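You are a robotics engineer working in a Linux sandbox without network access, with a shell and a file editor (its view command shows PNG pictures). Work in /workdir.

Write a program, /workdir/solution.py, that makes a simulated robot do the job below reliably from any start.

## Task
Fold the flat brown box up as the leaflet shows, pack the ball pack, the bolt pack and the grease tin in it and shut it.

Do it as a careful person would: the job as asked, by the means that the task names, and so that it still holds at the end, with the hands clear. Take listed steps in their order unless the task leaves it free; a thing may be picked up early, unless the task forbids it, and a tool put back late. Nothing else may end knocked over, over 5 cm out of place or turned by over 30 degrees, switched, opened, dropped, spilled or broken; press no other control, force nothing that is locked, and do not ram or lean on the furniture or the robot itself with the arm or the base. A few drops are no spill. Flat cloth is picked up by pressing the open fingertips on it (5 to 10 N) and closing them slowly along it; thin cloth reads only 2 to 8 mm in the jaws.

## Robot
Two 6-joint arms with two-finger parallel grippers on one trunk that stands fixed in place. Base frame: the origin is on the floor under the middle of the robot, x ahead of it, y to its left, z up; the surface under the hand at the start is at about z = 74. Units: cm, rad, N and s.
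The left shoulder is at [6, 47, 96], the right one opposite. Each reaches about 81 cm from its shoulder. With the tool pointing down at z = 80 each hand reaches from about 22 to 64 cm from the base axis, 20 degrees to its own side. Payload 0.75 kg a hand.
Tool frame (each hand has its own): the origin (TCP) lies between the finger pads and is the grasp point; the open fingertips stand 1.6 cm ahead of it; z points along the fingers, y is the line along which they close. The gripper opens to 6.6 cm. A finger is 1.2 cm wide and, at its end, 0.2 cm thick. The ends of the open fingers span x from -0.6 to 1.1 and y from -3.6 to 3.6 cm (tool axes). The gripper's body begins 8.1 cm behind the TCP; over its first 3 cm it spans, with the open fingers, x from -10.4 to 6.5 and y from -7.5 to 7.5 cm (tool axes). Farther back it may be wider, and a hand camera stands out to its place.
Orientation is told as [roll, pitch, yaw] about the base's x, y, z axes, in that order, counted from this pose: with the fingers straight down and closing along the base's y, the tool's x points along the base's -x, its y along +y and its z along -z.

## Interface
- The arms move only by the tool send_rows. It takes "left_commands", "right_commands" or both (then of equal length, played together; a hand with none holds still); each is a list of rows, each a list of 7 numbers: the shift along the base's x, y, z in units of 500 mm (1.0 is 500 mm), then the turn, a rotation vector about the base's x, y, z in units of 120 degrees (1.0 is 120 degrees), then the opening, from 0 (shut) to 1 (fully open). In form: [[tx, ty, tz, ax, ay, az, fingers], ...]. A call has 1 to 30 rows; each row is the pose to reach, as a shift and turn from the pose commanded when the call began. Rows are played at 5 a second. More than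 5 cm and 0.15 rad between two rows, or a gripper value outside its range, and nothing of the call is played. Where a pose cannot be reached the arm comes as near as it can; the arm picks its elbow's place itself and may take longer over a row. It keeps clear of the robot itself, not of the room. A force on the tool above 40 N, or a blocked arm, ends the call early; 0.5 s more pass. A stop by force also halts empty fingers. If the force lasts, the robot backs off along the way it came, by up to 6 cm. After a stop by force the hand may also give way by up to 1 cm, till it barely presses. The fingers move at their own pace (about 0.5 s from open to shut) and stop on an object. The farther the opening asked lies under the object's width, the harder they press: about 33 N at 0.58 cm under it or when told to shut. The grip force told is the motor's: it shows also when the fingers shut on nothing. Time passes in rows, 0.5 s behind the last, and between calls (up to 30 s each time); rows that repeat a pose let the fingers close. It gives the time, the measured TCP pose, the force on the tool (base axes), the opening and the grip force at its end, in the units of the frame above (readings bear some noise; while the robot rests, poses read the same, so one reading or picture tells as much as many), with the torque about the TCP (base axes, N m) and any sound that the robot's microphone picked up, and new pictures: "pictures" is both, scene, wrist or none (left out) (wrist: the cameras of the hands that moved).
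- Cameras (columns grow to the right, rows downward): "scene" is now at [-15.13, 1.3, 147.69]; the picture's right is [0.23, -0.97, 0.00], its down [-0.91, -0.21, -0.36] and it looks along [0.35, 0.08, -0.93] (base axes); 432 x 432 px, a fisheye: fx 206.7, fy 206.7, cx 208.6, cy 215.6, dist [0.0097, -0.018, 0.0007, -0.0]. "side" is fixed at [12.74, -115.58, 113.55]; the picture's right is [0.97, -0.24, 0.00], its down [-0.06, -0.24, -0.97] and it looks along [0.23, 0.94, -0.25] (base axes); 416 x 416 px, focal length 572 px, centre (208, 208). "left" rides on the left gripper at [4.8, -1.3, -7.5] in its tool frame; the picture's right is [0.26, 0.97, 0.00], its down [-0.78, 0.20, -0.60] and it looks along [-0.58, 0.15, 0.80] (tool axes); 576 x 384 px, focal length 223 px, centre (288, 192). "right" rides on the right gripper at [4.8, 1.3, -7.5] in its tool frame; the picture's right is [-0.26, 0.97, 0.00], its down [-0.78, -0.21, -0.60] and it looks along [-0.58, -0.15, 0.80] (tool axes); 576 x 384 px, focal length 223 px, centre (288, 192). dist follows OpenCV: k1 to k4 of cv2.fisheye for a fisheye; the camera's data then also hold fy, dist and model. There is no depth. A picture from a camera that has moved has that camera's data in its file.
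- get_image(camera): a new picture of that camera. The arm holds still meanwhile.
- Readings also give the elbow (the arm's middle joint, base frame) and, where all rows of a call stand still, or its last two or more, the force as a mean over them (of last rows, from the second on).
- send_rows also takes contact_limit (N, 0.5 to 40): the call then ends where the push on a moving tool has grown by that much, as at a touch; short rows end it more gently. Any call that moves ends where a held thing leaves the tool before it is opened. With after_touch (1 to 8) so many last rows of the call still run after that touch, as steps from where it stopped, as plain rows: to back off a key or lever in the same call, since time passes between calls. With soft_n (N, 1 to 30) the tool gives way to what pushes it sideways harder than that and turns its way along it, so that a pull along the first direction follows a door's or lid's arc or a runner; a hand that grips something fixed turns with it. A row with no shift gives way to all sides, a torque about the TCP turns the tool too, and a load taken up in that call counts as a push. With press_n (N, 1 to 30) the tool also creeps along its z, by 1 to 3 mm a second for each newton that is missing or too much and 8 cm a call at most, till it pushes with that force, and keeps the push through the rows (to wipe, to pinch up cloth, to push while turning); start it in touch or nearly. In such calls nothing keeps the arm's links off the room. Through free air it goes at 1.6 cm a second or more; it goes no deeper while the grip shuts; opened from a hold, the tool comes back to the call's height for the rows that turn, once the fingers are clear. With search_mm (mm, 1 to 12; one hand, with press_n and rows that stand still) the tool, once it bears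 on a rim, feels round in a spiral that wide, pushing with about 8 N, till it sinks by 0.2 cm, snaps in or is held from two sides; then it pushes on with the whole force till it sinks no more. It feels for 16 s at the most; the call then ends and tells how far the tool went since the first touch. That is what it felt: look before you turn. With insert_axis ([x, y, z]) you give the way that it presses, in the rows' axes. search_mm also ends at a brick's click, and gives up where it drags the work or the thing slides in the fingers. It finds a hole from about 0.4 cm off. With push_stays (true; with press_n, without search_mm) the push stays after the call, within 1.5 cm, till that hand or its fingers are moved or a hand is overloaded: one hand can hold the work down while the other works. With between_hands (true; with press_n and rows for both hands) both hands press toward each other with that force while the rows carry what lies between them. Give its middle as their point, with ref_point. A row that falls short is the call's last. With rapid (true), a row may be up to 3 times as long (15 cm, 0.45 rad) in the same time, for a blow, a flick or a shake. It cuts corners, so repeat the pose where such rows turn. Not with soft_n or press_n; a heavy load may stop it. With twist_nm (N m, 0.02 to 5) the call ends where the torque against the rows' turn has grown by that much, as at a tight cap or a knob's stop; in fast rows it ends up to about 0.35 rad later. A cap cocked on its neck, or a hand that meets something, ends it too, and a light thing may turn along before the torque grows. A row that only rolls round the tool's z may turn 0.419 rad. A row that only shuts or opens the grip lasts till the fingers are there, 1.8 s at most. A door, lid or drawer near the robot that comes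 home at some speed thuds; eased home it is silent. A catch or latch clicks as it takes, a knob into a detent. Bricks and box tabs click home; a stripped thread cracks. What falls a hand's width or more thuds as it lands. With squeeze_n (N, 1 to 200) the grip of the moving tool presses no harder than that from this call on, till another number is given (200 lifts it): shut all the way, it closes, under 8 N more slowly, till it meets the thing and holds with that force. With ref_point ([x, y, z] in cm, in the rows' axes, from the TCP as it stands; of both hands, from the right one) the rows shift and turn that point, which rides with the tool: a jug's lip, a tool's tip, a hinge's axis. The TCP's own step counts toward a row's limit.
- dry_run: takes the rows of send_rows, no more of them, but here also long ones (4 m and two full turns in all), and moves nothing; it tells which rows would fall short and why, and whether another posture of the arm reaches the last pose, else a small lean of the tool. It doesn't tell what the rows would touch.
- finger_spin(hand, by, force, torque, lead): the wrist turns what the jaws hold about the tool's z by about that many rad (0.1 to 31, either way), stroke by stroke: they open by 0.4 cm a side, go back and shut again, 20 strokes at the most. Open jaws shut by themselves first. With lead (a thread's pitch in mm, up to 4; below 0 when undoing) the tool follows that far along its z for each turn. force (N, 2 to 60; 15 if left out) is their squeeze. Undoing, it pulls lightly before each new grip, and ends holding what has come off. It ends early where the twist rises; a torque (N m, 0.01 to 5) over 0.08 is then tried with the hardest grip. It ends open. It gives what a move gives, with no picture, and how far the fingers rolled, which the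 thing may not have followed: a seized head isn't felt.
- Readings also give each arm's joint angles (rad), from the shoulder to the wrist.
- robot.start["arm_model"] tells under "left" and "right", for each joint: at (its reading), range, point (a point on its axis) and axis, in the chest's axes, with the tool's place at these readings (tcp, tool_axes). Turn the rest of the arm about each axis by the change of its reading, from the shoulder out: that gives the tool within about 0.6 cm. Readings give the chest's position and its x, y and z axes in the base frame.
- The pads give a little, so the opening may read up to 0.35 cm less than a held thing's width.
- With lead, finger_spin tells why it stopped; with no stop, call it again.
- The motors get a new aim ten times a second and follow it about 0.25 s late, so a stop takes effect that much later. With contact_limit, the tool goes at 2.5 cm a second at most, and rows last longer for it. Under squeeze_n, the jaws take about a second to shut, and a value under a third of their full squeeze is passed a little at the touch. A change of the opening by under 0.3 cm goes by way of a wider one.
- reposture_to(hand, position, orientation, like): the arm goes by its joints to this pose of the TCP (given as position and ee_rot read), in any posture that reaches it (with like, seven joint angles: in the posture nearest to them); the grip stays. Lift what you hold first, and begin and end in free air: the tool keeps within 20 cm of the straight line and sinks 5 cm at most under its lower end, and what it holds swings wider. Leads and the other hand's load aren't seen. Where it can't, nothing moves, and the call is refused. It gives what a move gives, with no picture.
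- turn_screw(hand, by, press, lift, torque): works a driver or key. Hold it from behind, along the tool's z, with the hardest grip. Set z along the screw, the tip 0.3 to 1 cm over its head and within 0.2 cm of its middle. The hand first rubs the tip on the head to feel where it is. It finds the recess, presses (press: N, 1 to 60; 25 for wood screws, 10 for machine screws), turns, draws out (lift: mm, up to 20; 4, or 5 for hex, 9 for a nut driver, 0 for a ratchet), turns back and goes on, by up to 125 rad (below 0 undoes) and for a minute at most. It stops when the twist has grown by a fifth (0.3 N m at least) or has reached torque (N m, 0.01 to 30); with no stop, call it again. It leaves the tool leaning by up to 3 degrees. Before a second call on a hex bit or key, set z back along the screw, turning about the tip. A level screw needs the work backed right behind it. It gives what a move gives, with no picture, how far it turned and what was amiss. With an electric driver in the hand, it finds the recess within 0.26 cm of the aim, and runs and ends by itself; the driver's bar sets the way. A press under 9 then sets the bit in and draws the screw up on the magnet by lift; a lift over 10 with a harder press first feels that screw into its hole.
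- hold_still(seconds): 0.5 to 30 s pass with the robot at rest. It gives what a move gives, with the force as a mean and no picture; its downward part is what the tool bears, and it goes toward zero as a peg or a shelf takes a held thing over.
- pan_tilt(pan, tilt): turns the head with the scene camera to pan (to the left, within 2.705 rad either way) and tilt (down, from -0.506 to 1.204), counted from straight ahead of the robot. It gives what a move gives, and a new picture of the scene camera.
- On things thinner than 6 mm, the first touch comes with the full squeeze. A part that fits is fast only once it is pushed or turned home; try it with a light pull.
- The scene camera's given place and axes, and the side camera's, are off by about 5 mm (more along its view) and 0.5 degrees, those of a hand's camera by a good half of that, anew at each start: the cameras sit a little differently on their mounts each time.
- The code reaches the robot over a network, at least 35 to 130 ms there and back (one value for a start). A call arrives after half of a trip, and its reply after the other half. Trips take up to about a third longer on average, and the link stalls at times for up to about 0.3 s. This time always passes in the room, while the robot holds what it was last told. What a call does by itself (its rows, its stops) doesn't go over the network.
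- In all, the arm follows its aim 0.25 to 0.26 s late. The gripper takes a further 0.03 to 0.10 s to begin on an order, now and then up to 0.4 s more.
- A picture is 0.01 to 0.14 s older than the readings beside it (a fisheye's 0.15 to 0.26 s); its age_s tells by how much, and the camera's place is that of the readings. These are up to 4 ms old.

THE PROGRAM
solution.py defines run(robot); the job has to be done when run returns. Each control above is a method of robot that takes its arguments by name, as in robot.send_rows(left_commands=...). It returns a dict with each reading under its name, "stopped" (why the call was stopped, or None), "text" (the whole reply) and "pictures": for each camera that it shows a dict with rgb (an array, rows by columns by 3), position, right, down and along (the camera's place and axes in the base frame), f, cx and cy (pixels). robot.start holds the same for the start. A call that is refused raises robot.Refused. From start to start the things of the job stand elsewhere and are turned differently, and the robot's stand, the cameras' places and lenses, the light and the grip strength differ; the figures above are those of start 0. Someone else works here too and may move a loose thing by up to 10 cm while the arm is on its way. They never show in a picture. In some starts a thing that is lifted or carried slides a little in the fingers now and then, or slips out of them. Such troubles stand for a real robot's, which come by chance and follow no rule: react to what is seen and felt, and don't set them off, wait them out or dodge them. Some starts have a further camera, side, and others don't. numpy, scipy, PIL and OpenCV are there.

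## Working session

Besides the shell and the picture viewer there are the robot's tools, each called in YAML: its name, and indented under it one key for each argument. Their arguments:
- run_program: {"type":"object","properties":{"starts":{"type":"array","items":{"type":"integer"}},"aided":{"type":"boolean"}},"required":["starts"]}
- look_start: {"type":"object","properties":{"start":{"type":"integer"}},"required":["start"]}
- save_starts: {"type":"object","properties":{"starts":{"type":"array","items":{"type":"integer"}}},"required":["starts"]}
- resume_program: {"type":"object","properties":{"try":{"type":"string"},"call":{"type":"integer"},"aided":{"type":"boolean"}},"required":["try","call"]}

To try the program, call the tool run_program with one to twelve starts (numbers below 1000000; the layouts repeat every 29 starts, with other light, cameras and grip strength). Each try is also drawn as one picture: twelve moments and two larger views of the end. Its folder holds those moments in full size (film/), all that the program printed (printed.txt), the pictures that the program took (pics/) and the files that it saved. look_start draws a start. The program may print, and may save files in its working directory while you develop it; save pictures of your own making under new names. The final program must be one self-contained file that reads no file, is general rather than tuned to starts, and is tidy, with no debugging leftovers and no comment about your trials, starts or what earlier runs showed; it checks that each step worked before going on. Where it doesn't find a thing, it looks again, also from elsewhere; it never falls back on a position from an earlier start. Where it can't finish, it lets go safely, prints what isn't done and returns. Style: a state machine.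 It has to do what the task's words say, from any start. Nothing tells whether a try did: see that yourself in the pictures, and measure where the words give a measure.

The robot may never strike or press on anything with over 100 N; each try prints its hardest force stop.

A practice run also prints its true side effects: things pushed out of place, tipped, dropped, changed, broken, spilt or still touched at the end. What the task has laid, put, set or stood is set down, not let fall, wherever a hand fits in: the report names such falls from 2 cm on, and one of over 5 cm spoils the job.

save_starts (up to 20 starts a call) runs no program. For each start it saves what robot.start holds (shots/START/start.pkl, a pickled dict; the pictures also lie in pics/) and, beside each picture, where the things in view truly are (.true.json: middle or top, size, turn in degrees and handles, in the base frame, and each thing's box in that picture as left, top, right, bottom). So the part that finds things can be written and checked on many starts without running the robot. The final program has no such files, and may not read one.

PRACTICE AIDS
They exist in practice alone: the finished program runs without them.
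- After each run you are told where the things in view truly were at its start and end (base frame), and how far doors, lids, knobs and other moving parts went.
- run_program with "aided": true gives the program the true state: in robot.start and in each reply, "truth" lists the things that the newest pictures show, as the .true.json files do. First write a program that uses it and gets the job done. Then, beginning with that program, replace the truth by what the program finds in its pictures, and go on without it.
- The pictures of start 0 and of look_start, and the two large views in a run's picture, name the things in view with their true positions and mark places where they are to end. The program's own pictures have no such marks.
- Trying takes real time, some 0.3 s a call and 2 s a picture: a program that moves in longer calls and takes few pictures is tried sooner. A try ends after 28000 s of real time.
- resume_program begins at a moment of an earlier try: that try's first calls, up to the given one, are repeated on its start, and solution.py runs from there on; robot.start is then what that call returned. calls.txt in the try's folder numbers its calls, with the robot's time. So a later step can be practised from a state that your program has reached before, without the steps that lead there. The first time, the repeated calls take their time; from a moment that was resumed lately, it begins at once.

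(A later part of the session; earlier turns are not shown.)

```bash
cd /workdir && cat src/a_geom.py src/b_arm.py
```

```text
"""Folds a flat mailer box, packs three things in it and shuts it.

A model of the hinged blank is fitted to the cameras' pictures, which also shows the arms' own errors. All motions are
given in the frame of that model. The job runs as a state machine (see the end of the file): a state that finds
something amiss lets go, looks for the box again and is repeated.
"""

import re
from collections import Counter
from contextlib import suppress
from functools import partial
from itertools import product

import cv2
import numpy as np
from scipy.linalg import block_diag
from scipy.ndimage import map_coordinates
from scipy.spatial.transform import Rotation

TABLE = 74.0
HANDS = ("left", "right")
X, Y, Z = np.eye(3)


# ---------------------------------------------------------------- geometry (cm)

def vec(*values):
    return np.array(values, float)


def unit(v):
    return v / np.maximum(np.linalg.norm(v, axis=-1, keepdims=True), 1e-9)


def spin(axis, angle):
    """Rotation matrix about a unit axis, in radians."""
    x, y, z = axis
    k = np.array([[0, -z, y], [z, 0, -x], [-y, x, 0]], float)
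    return np.eye(3) + np.sin(angle) * k + (1 - np.cos(angle)) * k @ k


def turn(axis, degrees):
    return spin(axis, np.radians(degrees))


def rotvec(rotation):
    return Rotation.from_matrix(rotation).as_rotvec()


def matrix(vector):
    return Rotation.from_rotvec(vector).as_matrix()


def polar(radius, degrees):
    return radius * np.cos(np.radians(degrees)), radius * np.sin(np.radians(degrees))


# ---------------------------------------------------------------- the blank
# Box frame: origin on the table under the middle of the box floor, y toward the
# front wall, x toward the far side wall. Outlines run anticlockwise on the flat blank.

CARD = 0.28
SIDE_X, SIDE_Y, END_Y, WALL = 8.65, 7.8, 8.15, 5.3
LID_X, WING_X, LID_Y, FLAP_Y, INNER_Y, INNER_END = 8.17, 12.45, -13.45, -28.75, 14.15, 19.2


def mirror_x(outline):
    return [(-x, y) for x, y in reversed(outline)]


def mirror_y(outline):
    return [(x, -y) for x, y in reversed(outline)]


def symmetric(half):
    return half + mirror_x(half)


SIDE = [(SIDE_X, -SIDE_Y), (13.95, -SIDE_Y), (13.95, SIDE_Y), (SIDE_X, SIDE_Y)]
EAR = [(8.95, SIDE_Y), (13.75, SIDE_Y), (13.75, 11.9), (12.75, 13.75), (8.95, 13.75)]
WING = [(LID_X, -27.8), (WING_X, -26.3), (WING_X, -19.2), (11.6, -16.9), (10.35, -15.2), (9.2, -14.25), (LID_X, -14.0)]
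PANELS = {  # name: parent, a point on the crease, the crease's axis, outline
    "floor": (None, (0, 0), X, symmetric([(SIDE_X, -END_Y), (SIDE_X, END_Y)])),
    "far side": ("floor", (SIDE_X, 0), -Y, SIDE),
    "near side": ("floor", (-SIDE_X, 0), Y, mirror_x(SIDE)),
    "far front ear": ("far side", (0, SIDE_Y), X, EAR),
    "near front ear": ("near side", (0, SIDE_Y), X, mirror_x(EAR)),
    "far back ear": ("far side", (0, -SIDE_Y), -X, mirror_y(EAR)),
    "near back ear": ("near side", (0, -SIDE_Y), -X, mirror_x(mirror_y(EAR))),
    "front wall": ("floor", (0, END_Y), X, symmetric([(SIDE_X, END_Y), (SIDE_X, 13.45)])),
    "wall top": ("front wall", (0, 13.45), X, symmetric([(8.3, 13.45), (8.3, INNER_Y)])),
    "inner wall": ("wall top", (0, INNER_Y), X, symmetric([(8.22, INNER_Y), (8.22, INNER_END)])),
    "back wall": ("floor", (0, -END_Y), -X, symmetric([(SIDE_X, LID_Y), (SIDE_X, -END_Y)])),
    "lid": ("back wall", (0, LID_Y), -X, symmetric([(LID_X, FLAP_Y), (LID_X, LID_Y)])),
    "far wing": ("lid", (LID_X, 0), -Y, WING),
    "near wing": ("lid", (-LID_X, 0), Y, mirror_x(WING)),
    "flap": ("lid", (0, FLAP_Y), -X, symmetric([(6.5, -33.05), (7.6, FLAP_Y)])),
}
NAMES = list(PANELS)
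CREASES = NAMES[1:]
END_NAMES = {1: "far", -1: "near"}
OUTLINES = [np.array([(x, y, 0) for x, y in PANELS[name][3]], float) for name in NAMES]


def carries(crease, panel):
    """Whether the panel moves when that crease is folded."""
    return panel is not None and (panel == crease or carries(crease, PANELS[panel][0]))


def edge_samples(spacing=0.5):
    """Points along all panel edges: the point, its outward normal and its panel's number."""
    found = []
    for number, outline in enumerate(OUTLINES):
        for a, b in zip(outline, np.roll(outline, -1, 0)):
            count = int(np.linalg.norm(b - a) / spacing)
            found += [(a + (b - a) * (k + 0.5) / count, np.cross(unit(b - a), Z), number) for k in range(count)]
    return [np.array(column) for column in zip(*found)]


def face_samples(spacing=0.6):
    """Points spread over all panels: the point and its panel's number."""
    found = []
    for number, outline in enumerate(OUTLINES):
        xs, ys = (np.arange(values.min(), values.max(), spacing) for values in outline.T[:2])
        found += [(vec(x, y, 0), number) for x, y in product(xs, ys)
                  if cv2.pointPolygonTest(outline[:, :2].astype(np.float32), (float(x), float(y)), True) > 0.4]
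    return [np.array(column) for column in zip(*found)]


EDGE_POINTS, EDGE_NORMALS, EDGE_PANELS = edge_samples()
FACE_POINTS, FACE_PANELS = face_samples()
CARRIES = np.array([[carries(crease, panel) for crease in CREASES] for panel in NAMES])


def panel_poses(place, angles):
    """Rotations and shifts that take the flat panels to the base frame."""
    rotations, shifts = [spin(Z, place[2])], [vec(place[0], place[1], TABLE + CARD / 2)]
    for name, angle in zip(CREASES, angles):
        parent, point, axis, _ = PANELS[name]
        k, fold, point = NAMES.index(parent), spin(axis, angle), vec(*point, 0)
        rotations.append(rotations[k] @ fold)
        shifts.append(shifts[k] + rotations[k] @ (point - fold @ point))
    return np.array(rotations), np.array(shifts)


def first_card(poses, eye, targets):
    """How far each ray from the eye goes till it meets card; 1 is the way to its target."""
    nearest = np.full(len(targets), np.inf)
    for rotation, shift, outline in zip(*poses, OUTLINES):
        start, rays = (eye - shift) @ rotation, (targets - eye) @ rotation
        way = -start[2] / np.where(np.abs(rays[:, 2]) < 1e-9, 1e-9, rays[:, 2])
        offset = (start + way[:, None] * rays)[:, None] - outline
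        sides = np.roll(outline, -1, 0) - outline
        inside = (sides[:, 0] * offset[..., 1] >= sides[:, 1] * offset[..., 0]).all(1)
        nearest = np.where(inside & (way > 0), np.minimum(nearest, way), nearest)
    return nearest


# ---------------------------------------------------------------- the arms

UPPER_ARM, FOREARM, HAND = vec(6, 0, 30), vec(0, 0, 30), vec(0, 0, 20)
TOOL_DOWN = np.diag([-1.0, 1.0, -1.0])
TIP = vec(0.38, 0, 1.55)  # between the fingertips, tool frame
OPEN, EASY_REACH = 6.6, 57.5
FRICTION_LAG = vec(0.0053, 0.0115, 0.007, 0.002, 0.0013, 0.004)  # rad; the shoulder's goes with its load
SAG = vec(0, 0.0054, 0.001, 0, 0.004, 0)  # rad per N m of the hand's weight
STIFFNESS = vec(80, 250, 200, 25, 120, 25)  # N m per rad


class Goal:
    """Where a hand's fingertips are to be, how wide, and the force they are to exert."""

    def __init__(self, tip, rotation, width, push=(0, 0, 0)):
        self.tip, self.rotation, self.width, self.push = vec(*tip), rotation, width, vec(*push)

    def toward(self, other, part):
        rotation = matrix(part * rotvec(other.rotation @ self.rotation.T)) @ self.rotation
        return Goal(self.tip + part * (other.tip - self.tip), rotation,
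                    self.width + part * (other.width - self.width), self.push + part * (other.push - self.push))


class Arm:
    """Turns goals into rows, making up for the joints' offsets, friction, sag and softness."""

    def __init__(self, name, reading):
        self.name = name
        self.side = 1 if name == "left" else -1
        self.shoulder = vec(6, 47 * self.side, 96)
        self.offsets, self.stretch = np.zeros(6), np.zeros(3)
        self.lag, self.load = FRICTION_LAG, np.ones(6)
        self.doubt = np.diag(np.square(np.r_[np.zeros(6), 0.2 * FRICTION_LAG]))
        self.read(reading)
        self.goal = Goal(*self.true_tip(), min(self.width, OPEN))
        self.restart()

    def forward(self, q):
        """TCP, tool axes, Jacobian and joint places."""
        roll = -self.side * Z
        point, rotation, axes, points = self.shoulder, np.eye(3), [], []
        for axis, angle, link in zip((roll, Y, Y, roll, Y, roll), q, (0 * Z, UPPER_ARM, FOREARM, 0 * Z, 0 * Z, HAND)):
            axes.append(rotation @ axis)
            points.append(point)
            rotation = rotation @ spin(axis, angle)
            point = point + rotation @ link
        axes, points = np.array(axes), np.array(points)
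        return point, rotation, np.vstack([np.cross(axes, point - points).T, axes.T]), points

    def inverse(self, point, rotation, q):
        scale = vec(1, 1, 1, 20, 20, 20)
        for _ in range(25):
            at, axes, jacobian, _ = self.forward(q)
            error = scale * np.r_[point - at, rotvec(rotation @ axes.T)]
            if np.linalg.norm(error) < 0.003:
                break
            jacobian = scale[:, None] * jacobian
            step = np.linalg.solve(jacobian.T @ jacobian + 0.5 * np.eye(6), jacobian.T @ error)
            q = q + step * min(1, 0.3 / max(np.abs(step).max(), 1e-9))
            q[2] = max(q[2], 0.3)
        return q

    def read(self, reading):
        self.position = vec(*reading[self.name + "_position"])
        self.axes = Rotation.from_euler("xyz", reading[self.name + "_ee_rot"]).as_matrix() @ TOOL_DOWN
        self.width = reading[self.name + "_grip_width"]
        self.force = vec(*reading[self.name + "_ft_force"])
        self.q = self.inverse(self.position, self.axes, np.delete(reading[self.name + "_joint angles"], 2))

    def restart(self):
        """Takes the command to be what holds the arm where it stands."""
        self.command = Goal(*self.forward(self.q - self.give(self.q, 0 * Z)[0])[:2], self.goal.width)
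        self.goal = Goal(*self.true_tip(), self.goal.width)
        self.wanted = self.learnt_at = self.q
        self.lead, self.bias = np.zeros(6), np.zeros(6)
        self.doubt[:6, :6] += np.diag(np.square([0.6] * 3 + [0.02] * 3))

    def true_tip(self, q=None):
        point, rotation = self.forward((self.q if q is None else q) + self.offsets)[:2]
        return point + rotation @ (self.stretch + TIP), rotation

    def overreach(self, tip, rotation):
        """How much farther the wrist would be from the shoulder than it goes with ease."""
        distance = np.linalg.norm(tip - rotation @ (TIP + HAND) - self.shoulder, axis=-1)
        return np.maximum(distance - EASY_REACH, 0)

    def within_reach(self, goal):
        """The goal, drawn toward the shoulder as far as need be."""
        inward = unit((self.shoulder - goal.tip) * (1, 1, 0))
        return Goal(goal.tip + 1.2 * self.overreach(goal.tip, goal.rotation) * inward, goal.rotation, goal.width)

    def present(self):
        """The last goal, as it stands with what is now known of the arm."""
        return Goal(*self.true_tip(self.wanted), self.goal.width, self.goal.push)

    def give(self, q, push):
        """How far the joints sink under the hand's weight, and yield to a push of the fingertips."""
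        _, rotation, jacobian, _ = self.forward(q)

        def torque(lever, force):
            return jacobian.T @ np.r_[force, np.cross(rotation @ lever, force)] / 100

        return SAG * torque(-12 * Z, -9 * Z), -torque(TIP, push) / STIFFNESS

    def aim(self, goal):
        """The command that takes the arm on to this goal."""
        true = self.inverse(goal.tip - goal.rotation @ (self.stretch + TIP), goal.rotation, self.wanted + self.offsets)
        q = true - self.offsets
        self.lead = np.clip(self.lead + 6 * (q - self.wanted) / FRICTION_LAG, -1, 1)
        self.wanted, self.goal = q, goal
        point, rotation, jacobian, _ = self.forward(q)
        sag, strain = self.give(q, goal.push)
        self.load[1] = max(abs(sag[1] + 0.6 * strain[1]) / 0.022, 0.25)
        bias = np.r_[self.bias[:3], rotation @ self.bias[3:]]
        twist = jacobian @ (self.lead * self.load * self.lag - sag - strain) - bias
        return Goal(point + twist[:3], matrix(twist[3:]) @ rotation, goal.width)

    def rows(self, commands):
        """The commands as rows for the robot, counted from the last one sent."""
        origin, self.command = self.command, commands[-1]
        return [np.r_[(command.tip - origin.tip) / 50, rotvec(command.rotation @ origin.rotation.T) / np.radians(120),
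                      np.clip(command.width / OPEN, 0, 1)].tolist() for command in commands]

    def learn(self):
        """Learns the command's bias and the joints' lag from where the arm came to rest in free air."""
        point, rotation, jacobian, _ = self.forward(self.wanted)
        error = np.r_[self.position - point, rotvec(self.axes @ rotation.T)]
        drift = 0.6 + 2 * np.linalg.norm(self.q - self.learnt_at)
        self.doubt[:6, :6] += np.diag(np.square(drift * vec(0.08, 0.08, 0.08, 0.003, 0.003, 0.003)))
        stuck = jacobian * self.lag * np.where(np.abs(self.lead) < 1, 0.7, 0.15)
        effect = np.c_[block_diag(np.eye(3), rotation), -jacobian * self.lead * self.load]
        noise = stuck @ stuck.T + np.diag(np.square([0.03] * 3 + [0.002] * 3))
        spread = effect @ self.doubt @ effect.T + noise
        gain = self.doubt @ effect.T @ np.linalg.inv(spread) / max(error @ np.linalg.solve(spread, error) / 12, 1)
        self.bias, self.lag = self.bias + gain[:6] @ error, np.clip(self.lag + gain[6:] @ error, 0, 2 * FRICTION_LAG)
        self.doubt = self.doubt - gain @ effect @ self.doubt
        self.wanted = self.learnt_at = self.q

    def spheres(self):
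        """Balls that cover the arm, as rows of x, y, z and radius."""
        point, rotation, _, joints = self.forward(self.q + self.offsets)
        shoulder, elbow, wrist, gripper = *joints[[1, 2, 4]], point - 10 * rotation[:, 2]
        chain = [(shoulder, elbow, 5.0), (elbow, wrist, 4.5), (wrist, gripper, 4.5)]
        balls = [(*(a + (b - a) * t), radius) for a, b, radius in chain for t in np.linspace(0, 1, 8)]
        parts = [(0, y, -8.5, 3.2) for y in (-6, -3, 0, 3, 6)]
        parts += [(-8.5, 0, -12, 3.8), (-5, 0, -13, 2.5), (5, 0, -8, 2.5)]
        parts += [(0.2, s * (self.width / 2 + out), z, radius) for s in (-1, 1)
                  for out, z, radius in ((0.2, 0.8, 1.1), (0.6, -0.8, 1.7), (1.1, -2.6, 2.4), (1.5, -4.8, 3.2))]
        return np.array(balls + [(*(point + rotation @ (self.stretch + part[:3])), part[3]) for part in parts])
```

```bash
cd /workdir && cat src/c_track.py
```

```text
# ---------------------------------------------------------------- seeing the box

class Camera:
    """A picture with its camera's place."""

    def __init__(self, picture):
        self.picture = picture
        self.eye = vec(*picture["position"])
        self.axes = np.column_stack([picture[key] for key in ("right", "down", "along")])
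        self.f = picture["f"]

    def move(self, pivot, rotation, shift):
        self.eye, self.axes = pivot + rotation @ (self.eye - pivot) + shift, rotation @ self.axes

    def project(self, points):
        """Pixel columns and rows, counted from the middle of the first pixel."""
        local, p = (points - self.eye) @ self.axes, self.picture
        if p.get("model") == "fisheye":
            radius = np.maximum(np.hypot(local[..., 0], local[..., 1]), 1e-9)
            angle = np.arctan2(radius, local[..., 2])
            scale = angle * np.polyval([*p["dist"][::-1], 1], angle ** 2) / radius
        else:
            scale = 1 / np.maximum(local[..., 2], 0.05)
        return local[..., :2] * scale[..., None] * (p["f"], p.get("fy", p["f"])) + (p["cx"] - 0.5, p["cy"] - 0.5)

    def plan_view(self, xs, ys, height):
        """The picture as it would look from above on a level plane; rows go with x, columns with y."""
        points = np.stack(np.broadcast_arrays(xs[:, None], ys[None], height), -1)
        pixels = self.project(points).astype(np.float32)
        return cv2.remap(self.picture["rgb"], pixels[..., 0], pixels[..., 1], cv2.INTER_LINEAR)


def brownness(rgb):
    rgb = rgb.astype(np.float32) + 10
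    return np.log(rgb[..., 0] / rgb[..., 2])


class View:
    """A picture's feature maps, with the state of the arms when it was taken."""

    def __init__(self, name, picture, arms):
        self.name, self.picture = name, picture
        smooth = cv2.GaussianBlur(picture["rgb"].astype(np.float32), (0, 0), 0.6)
        self.brown, self.light = brownness(smooth), np.log(smooth.mean(2) + 10)
        self.covered = np.zeros(self.brown.shape, np.uint8)
        self.blockers = np.vstack([arm.spheres() for hand, arm in arms.items() if hand != name])
        if name in arms:
            arm = self.arm = arms[name]
            self.q, self.width = arm.q, arm.width
            self.cover_fingers()

    def cover_fingers(self):
        camera = Camera(self.picture)
        point, rotation = self.arm.forward(self.q)[:2]
        for s in (-1, 1):
            corners = vec(*[(x, s * (self.width / 2 + y), z) for x, y, z in FINGER])
            hull = cv2.convexHull(np.clip(camera.project(point + corners @ rotation.T), -3000, 3000).astype(np.int32))
            cv2.fillConvexPoly(self.covered, hull, 1)
        self.covered = cv2.dilate(self.covered, np.ones((15, 15), np.uint8))

    def shows(self, camera, points):
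        """Which points lie in the picture with no arm before them."""
        distance = np.linalg.norm(points - camera.eye, axis=1, keepdims=True)
        balls = self.blockers[:, :3] - camera.eye
        ahead = (points - camera.eye) / distance @ balls.T
        along = np.clip(ahead, 0, distance)
        clear = ((balls ** 2).sum(1) - 2 * along * ahead + along ** 2 > self.blockers[:, 3] ** 2).all(1)
        pixels = camera.project(points)
        return clear & ((pixels > 2) & (pixels < vec(*self.brown.shape[::-1]) - 3)).all(1)

    def profiles(self, image, pixels, normals, offsets, order=1, outside=np.nan):
        at = pixels[:, None] + offsets[None, :, None] * normals[:, None]
        return map_coordinates(image, [at[..., 1], at[..., 0]], order=order, cval=outside)

    def steps(self, image, pixels, normals, reach):
        """How much the image falls across each normal, at offsets within the reach; NaN where it is covered."""
        offsets = np.arange(-reach - 1.5, reach + 1.6, 0.5)
        values = self.profiles(image, pixels, normals, offsets)
        values[self.profiles(self.covered, pixels, normals, offsets, 0, 1) > 0] = np.nan
        return values[:, :-6] - values[:, 6:], offsets[3:-3]


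FINGER = [(x, y, z) for z, xs, ys in ((1.55, (-0.15, 0.9), (0, 0.15)), (-3.0, (-2.2, 2.2), (0.3, 2.35)),
                                      (-4.7, (-2.9, 2.9), (0.4, 2.7))) for x in xs for y in ys]
FINGER_EDGES = [((0.88, 0, 1.55), (-0.12, 0, 1.55)), ((-0.12, 0, 1.55), (-0.72, 0.1, 0.05)),
                ((0.88, 0.1, 1.55), (1.18, 0.83, 0.05))]


def peaks(strength, offsets):
    """The place and height of each profile's highest peak."""
    strength = np.nan_to_num(strength)
    best, height = strength.argmax(1), strength.max(1)
    near = np.abs(np.arange(len(offsets)) - best[:, None]) < 5
    weight = np.clip(strength - 0.5 * height[:, None], 0, None) * near
    inside = (best > 0) & (best < len(offsets) - 1)
    return (weight * offsets).sum(1) / np.maximum(weight.sum(1), 1e-9), height * inside


class Tracker:
    """Kalman filter over the box's place and creases and the errors of the arms and cameras."""

    PLACE, ANGLES, SCENE, JITTER = slice(0, 3), slice(3, 17), slice(17, 23), slice(47, 53)
    JOINTS = {"left": slice(23, 29), "right": slice(35, 41)}
    STRETCH = {"left": slice(29, 32), "right": slice(41, 44)}
    MOUNT = {"left": slice(32, 35), "right": slice(44, 47)}

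    def __init__(self, arms):
        self.arms = arms
        self.x = np.zeros(53)
        self.x[0] = 40
        self.half_brown = dict.fromkeys((*HANDS, "scene"), 0.3)  # for each camera, the shade between card and table
        arm = [0.02, 0.015, 0.015, 0.05, 0.04, 0.04] + [0.15, 0.15, 0.4] + [0.3] * 3
        self.cov = np.diag(np.square([2, 2, 0.1] + [0.002] * 14 + [0.5] * 3 + [0.01] * 3 + 2 * arm + [0.1] * 6))

    @property
    def origin(self):
        return vec(self.x[0], self.x[1], TABLE)

    @property
    def axes(self):
        return spin(Z, self.x[2])

    def angle(self, crease):
        return np.degrees(self.x[3 + CREASES.index(crease)])

    def angles(self, supposed):
        """All creases' angles in radians, with some supposed to stand otherwise."""
        return [np.radians(supposed[name]) if name in supposed else angle
                for name, angle in zip(CREASES, self.x[self.ANGLES])]

    def poses(self, supposed=()):
        return panel_poses(self.x[self.PLACE], self.angles(supposed))

    def point(self, panel, flat, supposed=()):
        """Where a point of the flat blank is, in the box's frame."""
        rotations, shifts = self.poses(supposed)
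        return (rotations[NAMES.index(panel)] @ flat + shifts[NAMES.index(panel)] - self.origin) @ self.axes

    def reset(self, index, value, spread):
        self.x[index] = value
        self.cov[index, :] = self.cov[:, index] = 0
        self.cov[index, index] = spread ** 2

    def expect(self, crease, degrees, spread):
        self.reset(3 + CREASES.index(crease), np.radians(degrees), np.radians(spread))

    def loosen(self, shift, degrees):
        """The box may have moved by about that much."""
        self.cov[self.PLACE, self.PLACE] += np.diag(np.square([shift, shift, np.radians(degrees)]))

    def camera(self, view):
        """The view's camera at its true place, and the twist (about the origin) that each state gives it."""
        camera, x = Camera(view.picture), self.x
        twists = np.zeros((len(x), 6))

        def free(part, pivot):
            camera.move(pivot, matrix(x[part][3:]), x[part][:3])
            twists[part] = np.block([[np.eye(3), np.zeros((3, 3))], [np.cross(pivot, np.eye(3)), np.eye(3)]])

        if view.name == "scene":
            free(self.SCENE, camera.eye)
            return camera, twists
        hand = view.name
        read, read_axes = view.arm.forward(view.q)[:2]
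        true, axes, jacobian, joints = view.arm.forward(view.q + x[self.JOINTS[hand]])
        camera.move(read, axes @ read_axes.T, true - read + axes @ (x[self.STRETCH[hand]] + x[self.MOUNT[hand]]))
        twists[self.JOINTS[hand]] = np.c_[np.cross(joints, jacobian[3:].T), jacobian[3:].T]
        twists[self.STRETCH[hand], :3] = twists[self.MOUNT[hand], :3] = axes.T
        free(self.JITTER, true)
        return camera, twists

    def edges(self, view, camera, poses):
        """The card's edges that the camera sees with no card behind them: points, panels, pixels, outward normals."""
        rotations, shifts = poses[0][EDGE_PANELS], poses[1][EDGE_PANELS]
        points = np.einsum("nij,nj->ni", rotations, EDGE_POINTS) + shifts
        outward, face = np.einsum("nij,nj->ni", rotations, EDGE_NORMALS), rotations[:, :, 2]
        distance = np.linalg.norm(points - camera.eye, axis=1, keepdims=True)
        sight = (points - camera.eye) / distance
        across = unit(np.cross(np.cross(face, outward), sight))
        across *= np.sign((across * outward).sum(1, keepdims=True))
        seen = np.abs((face * sight).sum(1)) > 0.12
        seen &= first_card(poses, camera.eye, points - 0.05 * outward) > 1 - 0.5 / distance[:, 0]
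        points = points + face * np.sign((across * face).sum(1, keepdims=True)) * CARD / 2
        beyond = first_card(poses, camera.eye, points + across * np.maximum(3 * distance / camera.f, 0.3))
        seen &= np.isinf(beyond) & view.shows(camera, points)
        pixels = camera.project(points)
        tangent = camera.project(points + 0.05 * np.cross(face, outward)) - pixels
        normals = unit(tangent[:, ::-1] * (1, -1))
        normals *= np.sign((normals * (camera.project(points + 0.05 * across) - pixels)).sum(1, keepdims=True))
        return points[seen], EDGE_PANELS[seen], pixels[seen], normals[seen]

    def sensitivity(self, camera, twists, poses, points, panels, normals):
        """Pixels that each edge point moves along its normal, per unit of each state."""
        pixels = camera.project(points)
        slope = np.stack([((camera.project(points + 0.01 * e) - pixels) * normals).sum(1) / 0.01 for e in np.eye(3)], 1)
        twists = -twists
        twists[0, :3], twists[1, :3], twists[2] = X, Y, np.r_[np.cross(self.origin, Z), Z]
        for k, name in enumerate(CREASES, 1):
            axis, point = poses[0][k] @ PANELS[name][2], poses[0][k] @ vec(*PANELS[name][1], 0) + poses[1][k]
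            twists[2 + k] = np.r_[np.cross(point, axis), axis]
        rates = np.c_[slope, np.cross(points, slope)] @ twists.T
        rates[:, self.ANGLES] *= CARRIES[panels]
        return rates, np.linalg.norm(slope, axis=1)

    def update(self, view):
        """Fits the model to the card's outline. Returns 1 if the picture fits, -1 if not, 0 if it shows little."""
        for k, spread in zip(range(47, 53), [0.1] * 3 + [0.005] * 3):
            self.reset(k, 0, spread)
        prior, precision = self.x.copy(), np.linalg.inv(self.cov)
        cov, expected, count = self.cov, 0, 0
        for shrink in (1, 0.7, 0.45, 0.3, 0.18, 0.1, 0, 0):
            (camera, twists), poses = self.camera(view), self.poses()
            points, panels, pixels, normals = self.edges(view, camera, poses)
            if len(points) < 10:
                break
            rates, scale = self.sensitivity(camera, twists, poses, points, panels, normals)
            reach = np.clip(3 * shrink * np.sqrt(((rates @ self.cov) * rates).sum(1)), 2 + 0.2 * scale, 45)
            steps, offsets = view.steps(view.brown, pixels, normals, np.ceil(reach.max()))
            shown = np.isfinite(steps[:, len(offsets) // 2])
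            miss, height = peaks(steps * np.clip(1.5 - np.abs(offsets) / reach[:, None], 0, 1), offsets)
            found = shown & (height > 0.12)
            noise = np.hypot(0.5, 0.12 * scale)
            tolerance = np.maximum(noise, reach / 4)
            state = self.x
            for _ in range(5):
                residual = miss - rates @ (state - self.x)
                weight = found / (1 + (residual / tolerance) ** 2) ** 2 / (2 * np.hypot(noise, shrink * reach / 4)) ** 2
                cov = np.linalg.inv(precision + rates.T @ (weight[:, None] * rates))
                state = prior + cov @ rates.T @ (weight * (miss + rates @ (self.x - prior)))
            self.x = state
            expected, count = shown.sum(), (found & (np.abs(residual) < 2 * noise)).sum()
        fits = count >= max(expected / 2, 20)
        if fits:
            self.cov = (cov + cov.T) / 2
            on_edges = view.profiles(view.brown, pixels + miss[:, None] * normals, normals, np.zeros(1))
            self.half_brown[view.name] = np.median(on_edges[found])
        else:
            self.x = prior
        for hand, arm in self.arms.items():
            arm.offsets, arm.stretch = self.x[self.JOINTS[hand]].copy(), self.x[self.STRETCH[hand]].copy()
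        return 1 if fits else -int(expected >= 30 and count < 0.4 * expected)

    def locate(self, views):
        """Takes the place within 4 cm and 15 degrees of the supposed one where the card's outline shows best."""
        tries = vec(*product(np.linspace(-1, 1, 13), repeat=3))
        moves, scores = tries * (4, 4, np.radians(15)), -8 * (tries ** 2).sum(1)
        turns = matrix(moves[:, 2:] * Z)
        for view in views:
            camera = self.camera(view)[0]
            points, _, _, normals = self.edges(view, camera, self.poses())
            turned = (points - self.origin) @ turns.transpose(0, 2, 1) + self.origin
            pixels = camera.project(turned + (moves * (1, 1, 0))[:, None])
            across = normals * 0.6 * camera.f / np.linalg.norm(points - camera.eye, axis=1, keepdims=True)
            brown = np.where(view.covered, np.nan, view.brown)
            inside, outside = (map_coordinates(brown, (pixels + s * across).T[::-1], order=0, cval=np.nan)
                               for s in (-1, 1))
            scores += np.nansum(np.clip((inside - outside) / 0.25, -1, 1), 0)
        self.x[self.PLACE] += moves[scores.argmax()]
        self.loosen(0.7, 2.5)

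    def favours(self, first, second, *views):
        """Of the places where two sets of crease angles would look different, the share that looks like the first."""
        votes = np.concatenate([self.votes(view, first, second) for view in views])
        return (votes.sum() + 3) / (len(votes) + 6)

    def votes(self, view, first, second):
        """For each place where the two sets of angles would look different, whether it looks like the first."""
        camera, guesses = self.camera(view)[0], [self.poses(first), self.poses(second)]
        moving = CARRIES[FACE_PANELS][:, [CREASES.index(name) for name in {**first, **second}]].any(1)
        panels = FACE_PANELS[moving]
        points = np.vstack([np.einsum("nij,nj->ni", rotations[panels], FACE_POINTS[moving]) + shifts[panels]
                            for rotations, shifts in guesses])
        points = points[view.shows(camera, points)]
        columns, rows = np.round(camera.project(points)).astype(int).T
        card = [np.isfinite(first_card(poses, camera.eye, points)) for poses in guesses]
        telling = (card[0] != card[1]) & (view.covered[rows, columns] == 0)
        agrees = (view.brown[rows, columns] > self.half_brown[view.name]) == card[0]
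        return agrees[telling]

    def find_mount(self, view):
        """Finds how a hand's camera sits on its mount from where the open fingertips show."""
        point, rotation = view.arm.forward(view.q)[:2]
        ends = vec(*[[(x, s * (view.width / 2 + y), z) for x, y, z in edge] for s in (-1, 1) for edge in FINGER_EDGES])
        parts = np.linspace(0.2, 0.8, 7)[:, None, None]
        points = (ends[:, 0] + parts * (ends[:, 1] - ends[:, 0])).reshape(-1, 3)
        tangents = np.tile(ends[:, 1] - ends[:, 0], (len(parts), 1))
        middles = 0.3 * X + np.sign(points[:, 1:2]) * (view.width / 2 + 0.4) * Y
        camera, shift = Camera(view.picture), np.zeros(3)

        def pixels(local):
            return camera.project(point + (local - shift) @ rotation.T)

        for reach in (14, 8, 4, 3):
            at = pixels(points)
            normals = unit((pixels(points + 0.05 * tangents) - at)[:, ::-1] * (1, -1))
            normals *= np.sign((normals * (at - pixels(middles))).sum(1, keepdims=True))
            offsets = np.arange(-reach - 1, reach + 1.1, 0.5)
            values = np.exp(view.profiles(view.light, at, normals, offsets))
            miss, height = peaks(values[:, 4:] - values[:, :-4], offsets[2:-2])
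            rates = np.stack([((pixels(points - 0.01 * e) - at) * normals).sum(1) / 0.01 for e in np.eye(3)], 1)
            step = np.zeros(3)
            for _ in range(5):
                weight = (height > 15) / (1 + ((miss - rates @ step) / (reach / 3)) ** 2)
                precision = rates.T @ (weight[:, None] * rates) + 10 * np.eye(3)
                step = np.linalg.solve(precision, rates.T @ (weight * miss) - 10 * shift)
            shift = shift + step
        if np.mean((height > 15) & (np.abs(miss) < 1.5)) < 0.6:
            return False
        for k, value in enumerate(shift):
            self.reset(self.MOUNT[view.name].start + k, value, 0.05)
        return True

    def search(self, view, turns, stands):
        """Searches the table for the box's shape, in these turns and stands of its creases. Returns if it shows."""
        cell, span = 0.5, 36
        camera = self.camera(view)[0]
        xs, ys = np.arange(25 - span, 60 + span, cell), np.arange(-35 - span, 20 + span, cell)
        plan = camera.plan_view(xs, ys, TABLE + CARD)
        brown = brownness(plan)
        table = (xs[:, None] > 25) & (xs[:, None] < 65) & (np.abs(ys + 10) < 40) & (plan.max(2) > 70)
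        low, high = np.percentile(brown[table], (25, 94))
        evidence = np.clip((brown - (low + high) / 2) / (high - low + 1e-6) * 4, -1, 1)
        evidence = (evidence * (plan.max(2) > 70) * (xs[:, None] > 23)).astype(np.float32)
        found = []
        for stand, yaw in product(stands, self.x[2] + np.radians(turns)):
            shape = np.zeros((int(2 * span / cell) + 1,) * 2, np.float32)
            for rotation, shift, outline in zip(*panel_poses((*self.x[:2], yaw), self.angles(stand)), OUTLINES):
                rays = outline @ rotation.T + shift - camera.eye
                shadow = camera.eye + rays * (TABLE + CARD / 2 - camera.eye[2]) / rays[:, 2:]
                corners = ((shadow - self.origin)[:, 1::-1] + span) / cell
                cv2.fillConvexPoly(shape, np.round(corners).astype(np.int32), 1)
            shape = 2 * shape - cv2.dilate(shape, np.ones((9, 9), np.uint8))
            _, score, _, (column, row) = cv2.minMaxLoc(cv2.matchTemplate(evidence, shape, cv2.TM_CCORR))
            found.append((score / np.abs(shape).sum(), (xs[row] + span, ys[column] + span, yaw), stand))
        score, place, stand = max(found, key=lambda match: match[0])
        before = self.x.copy(), self.cov.copy()
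        self.x[self.PLACE] = place
        self.loosen(1.0, 3)
        for crease, degrees in stand.items():
            self.expect(crease, degrees, 7)
        if score > 0.4 and self.update(view) >= 0:
            return True
        self.x, self.cov = before
        return False
```

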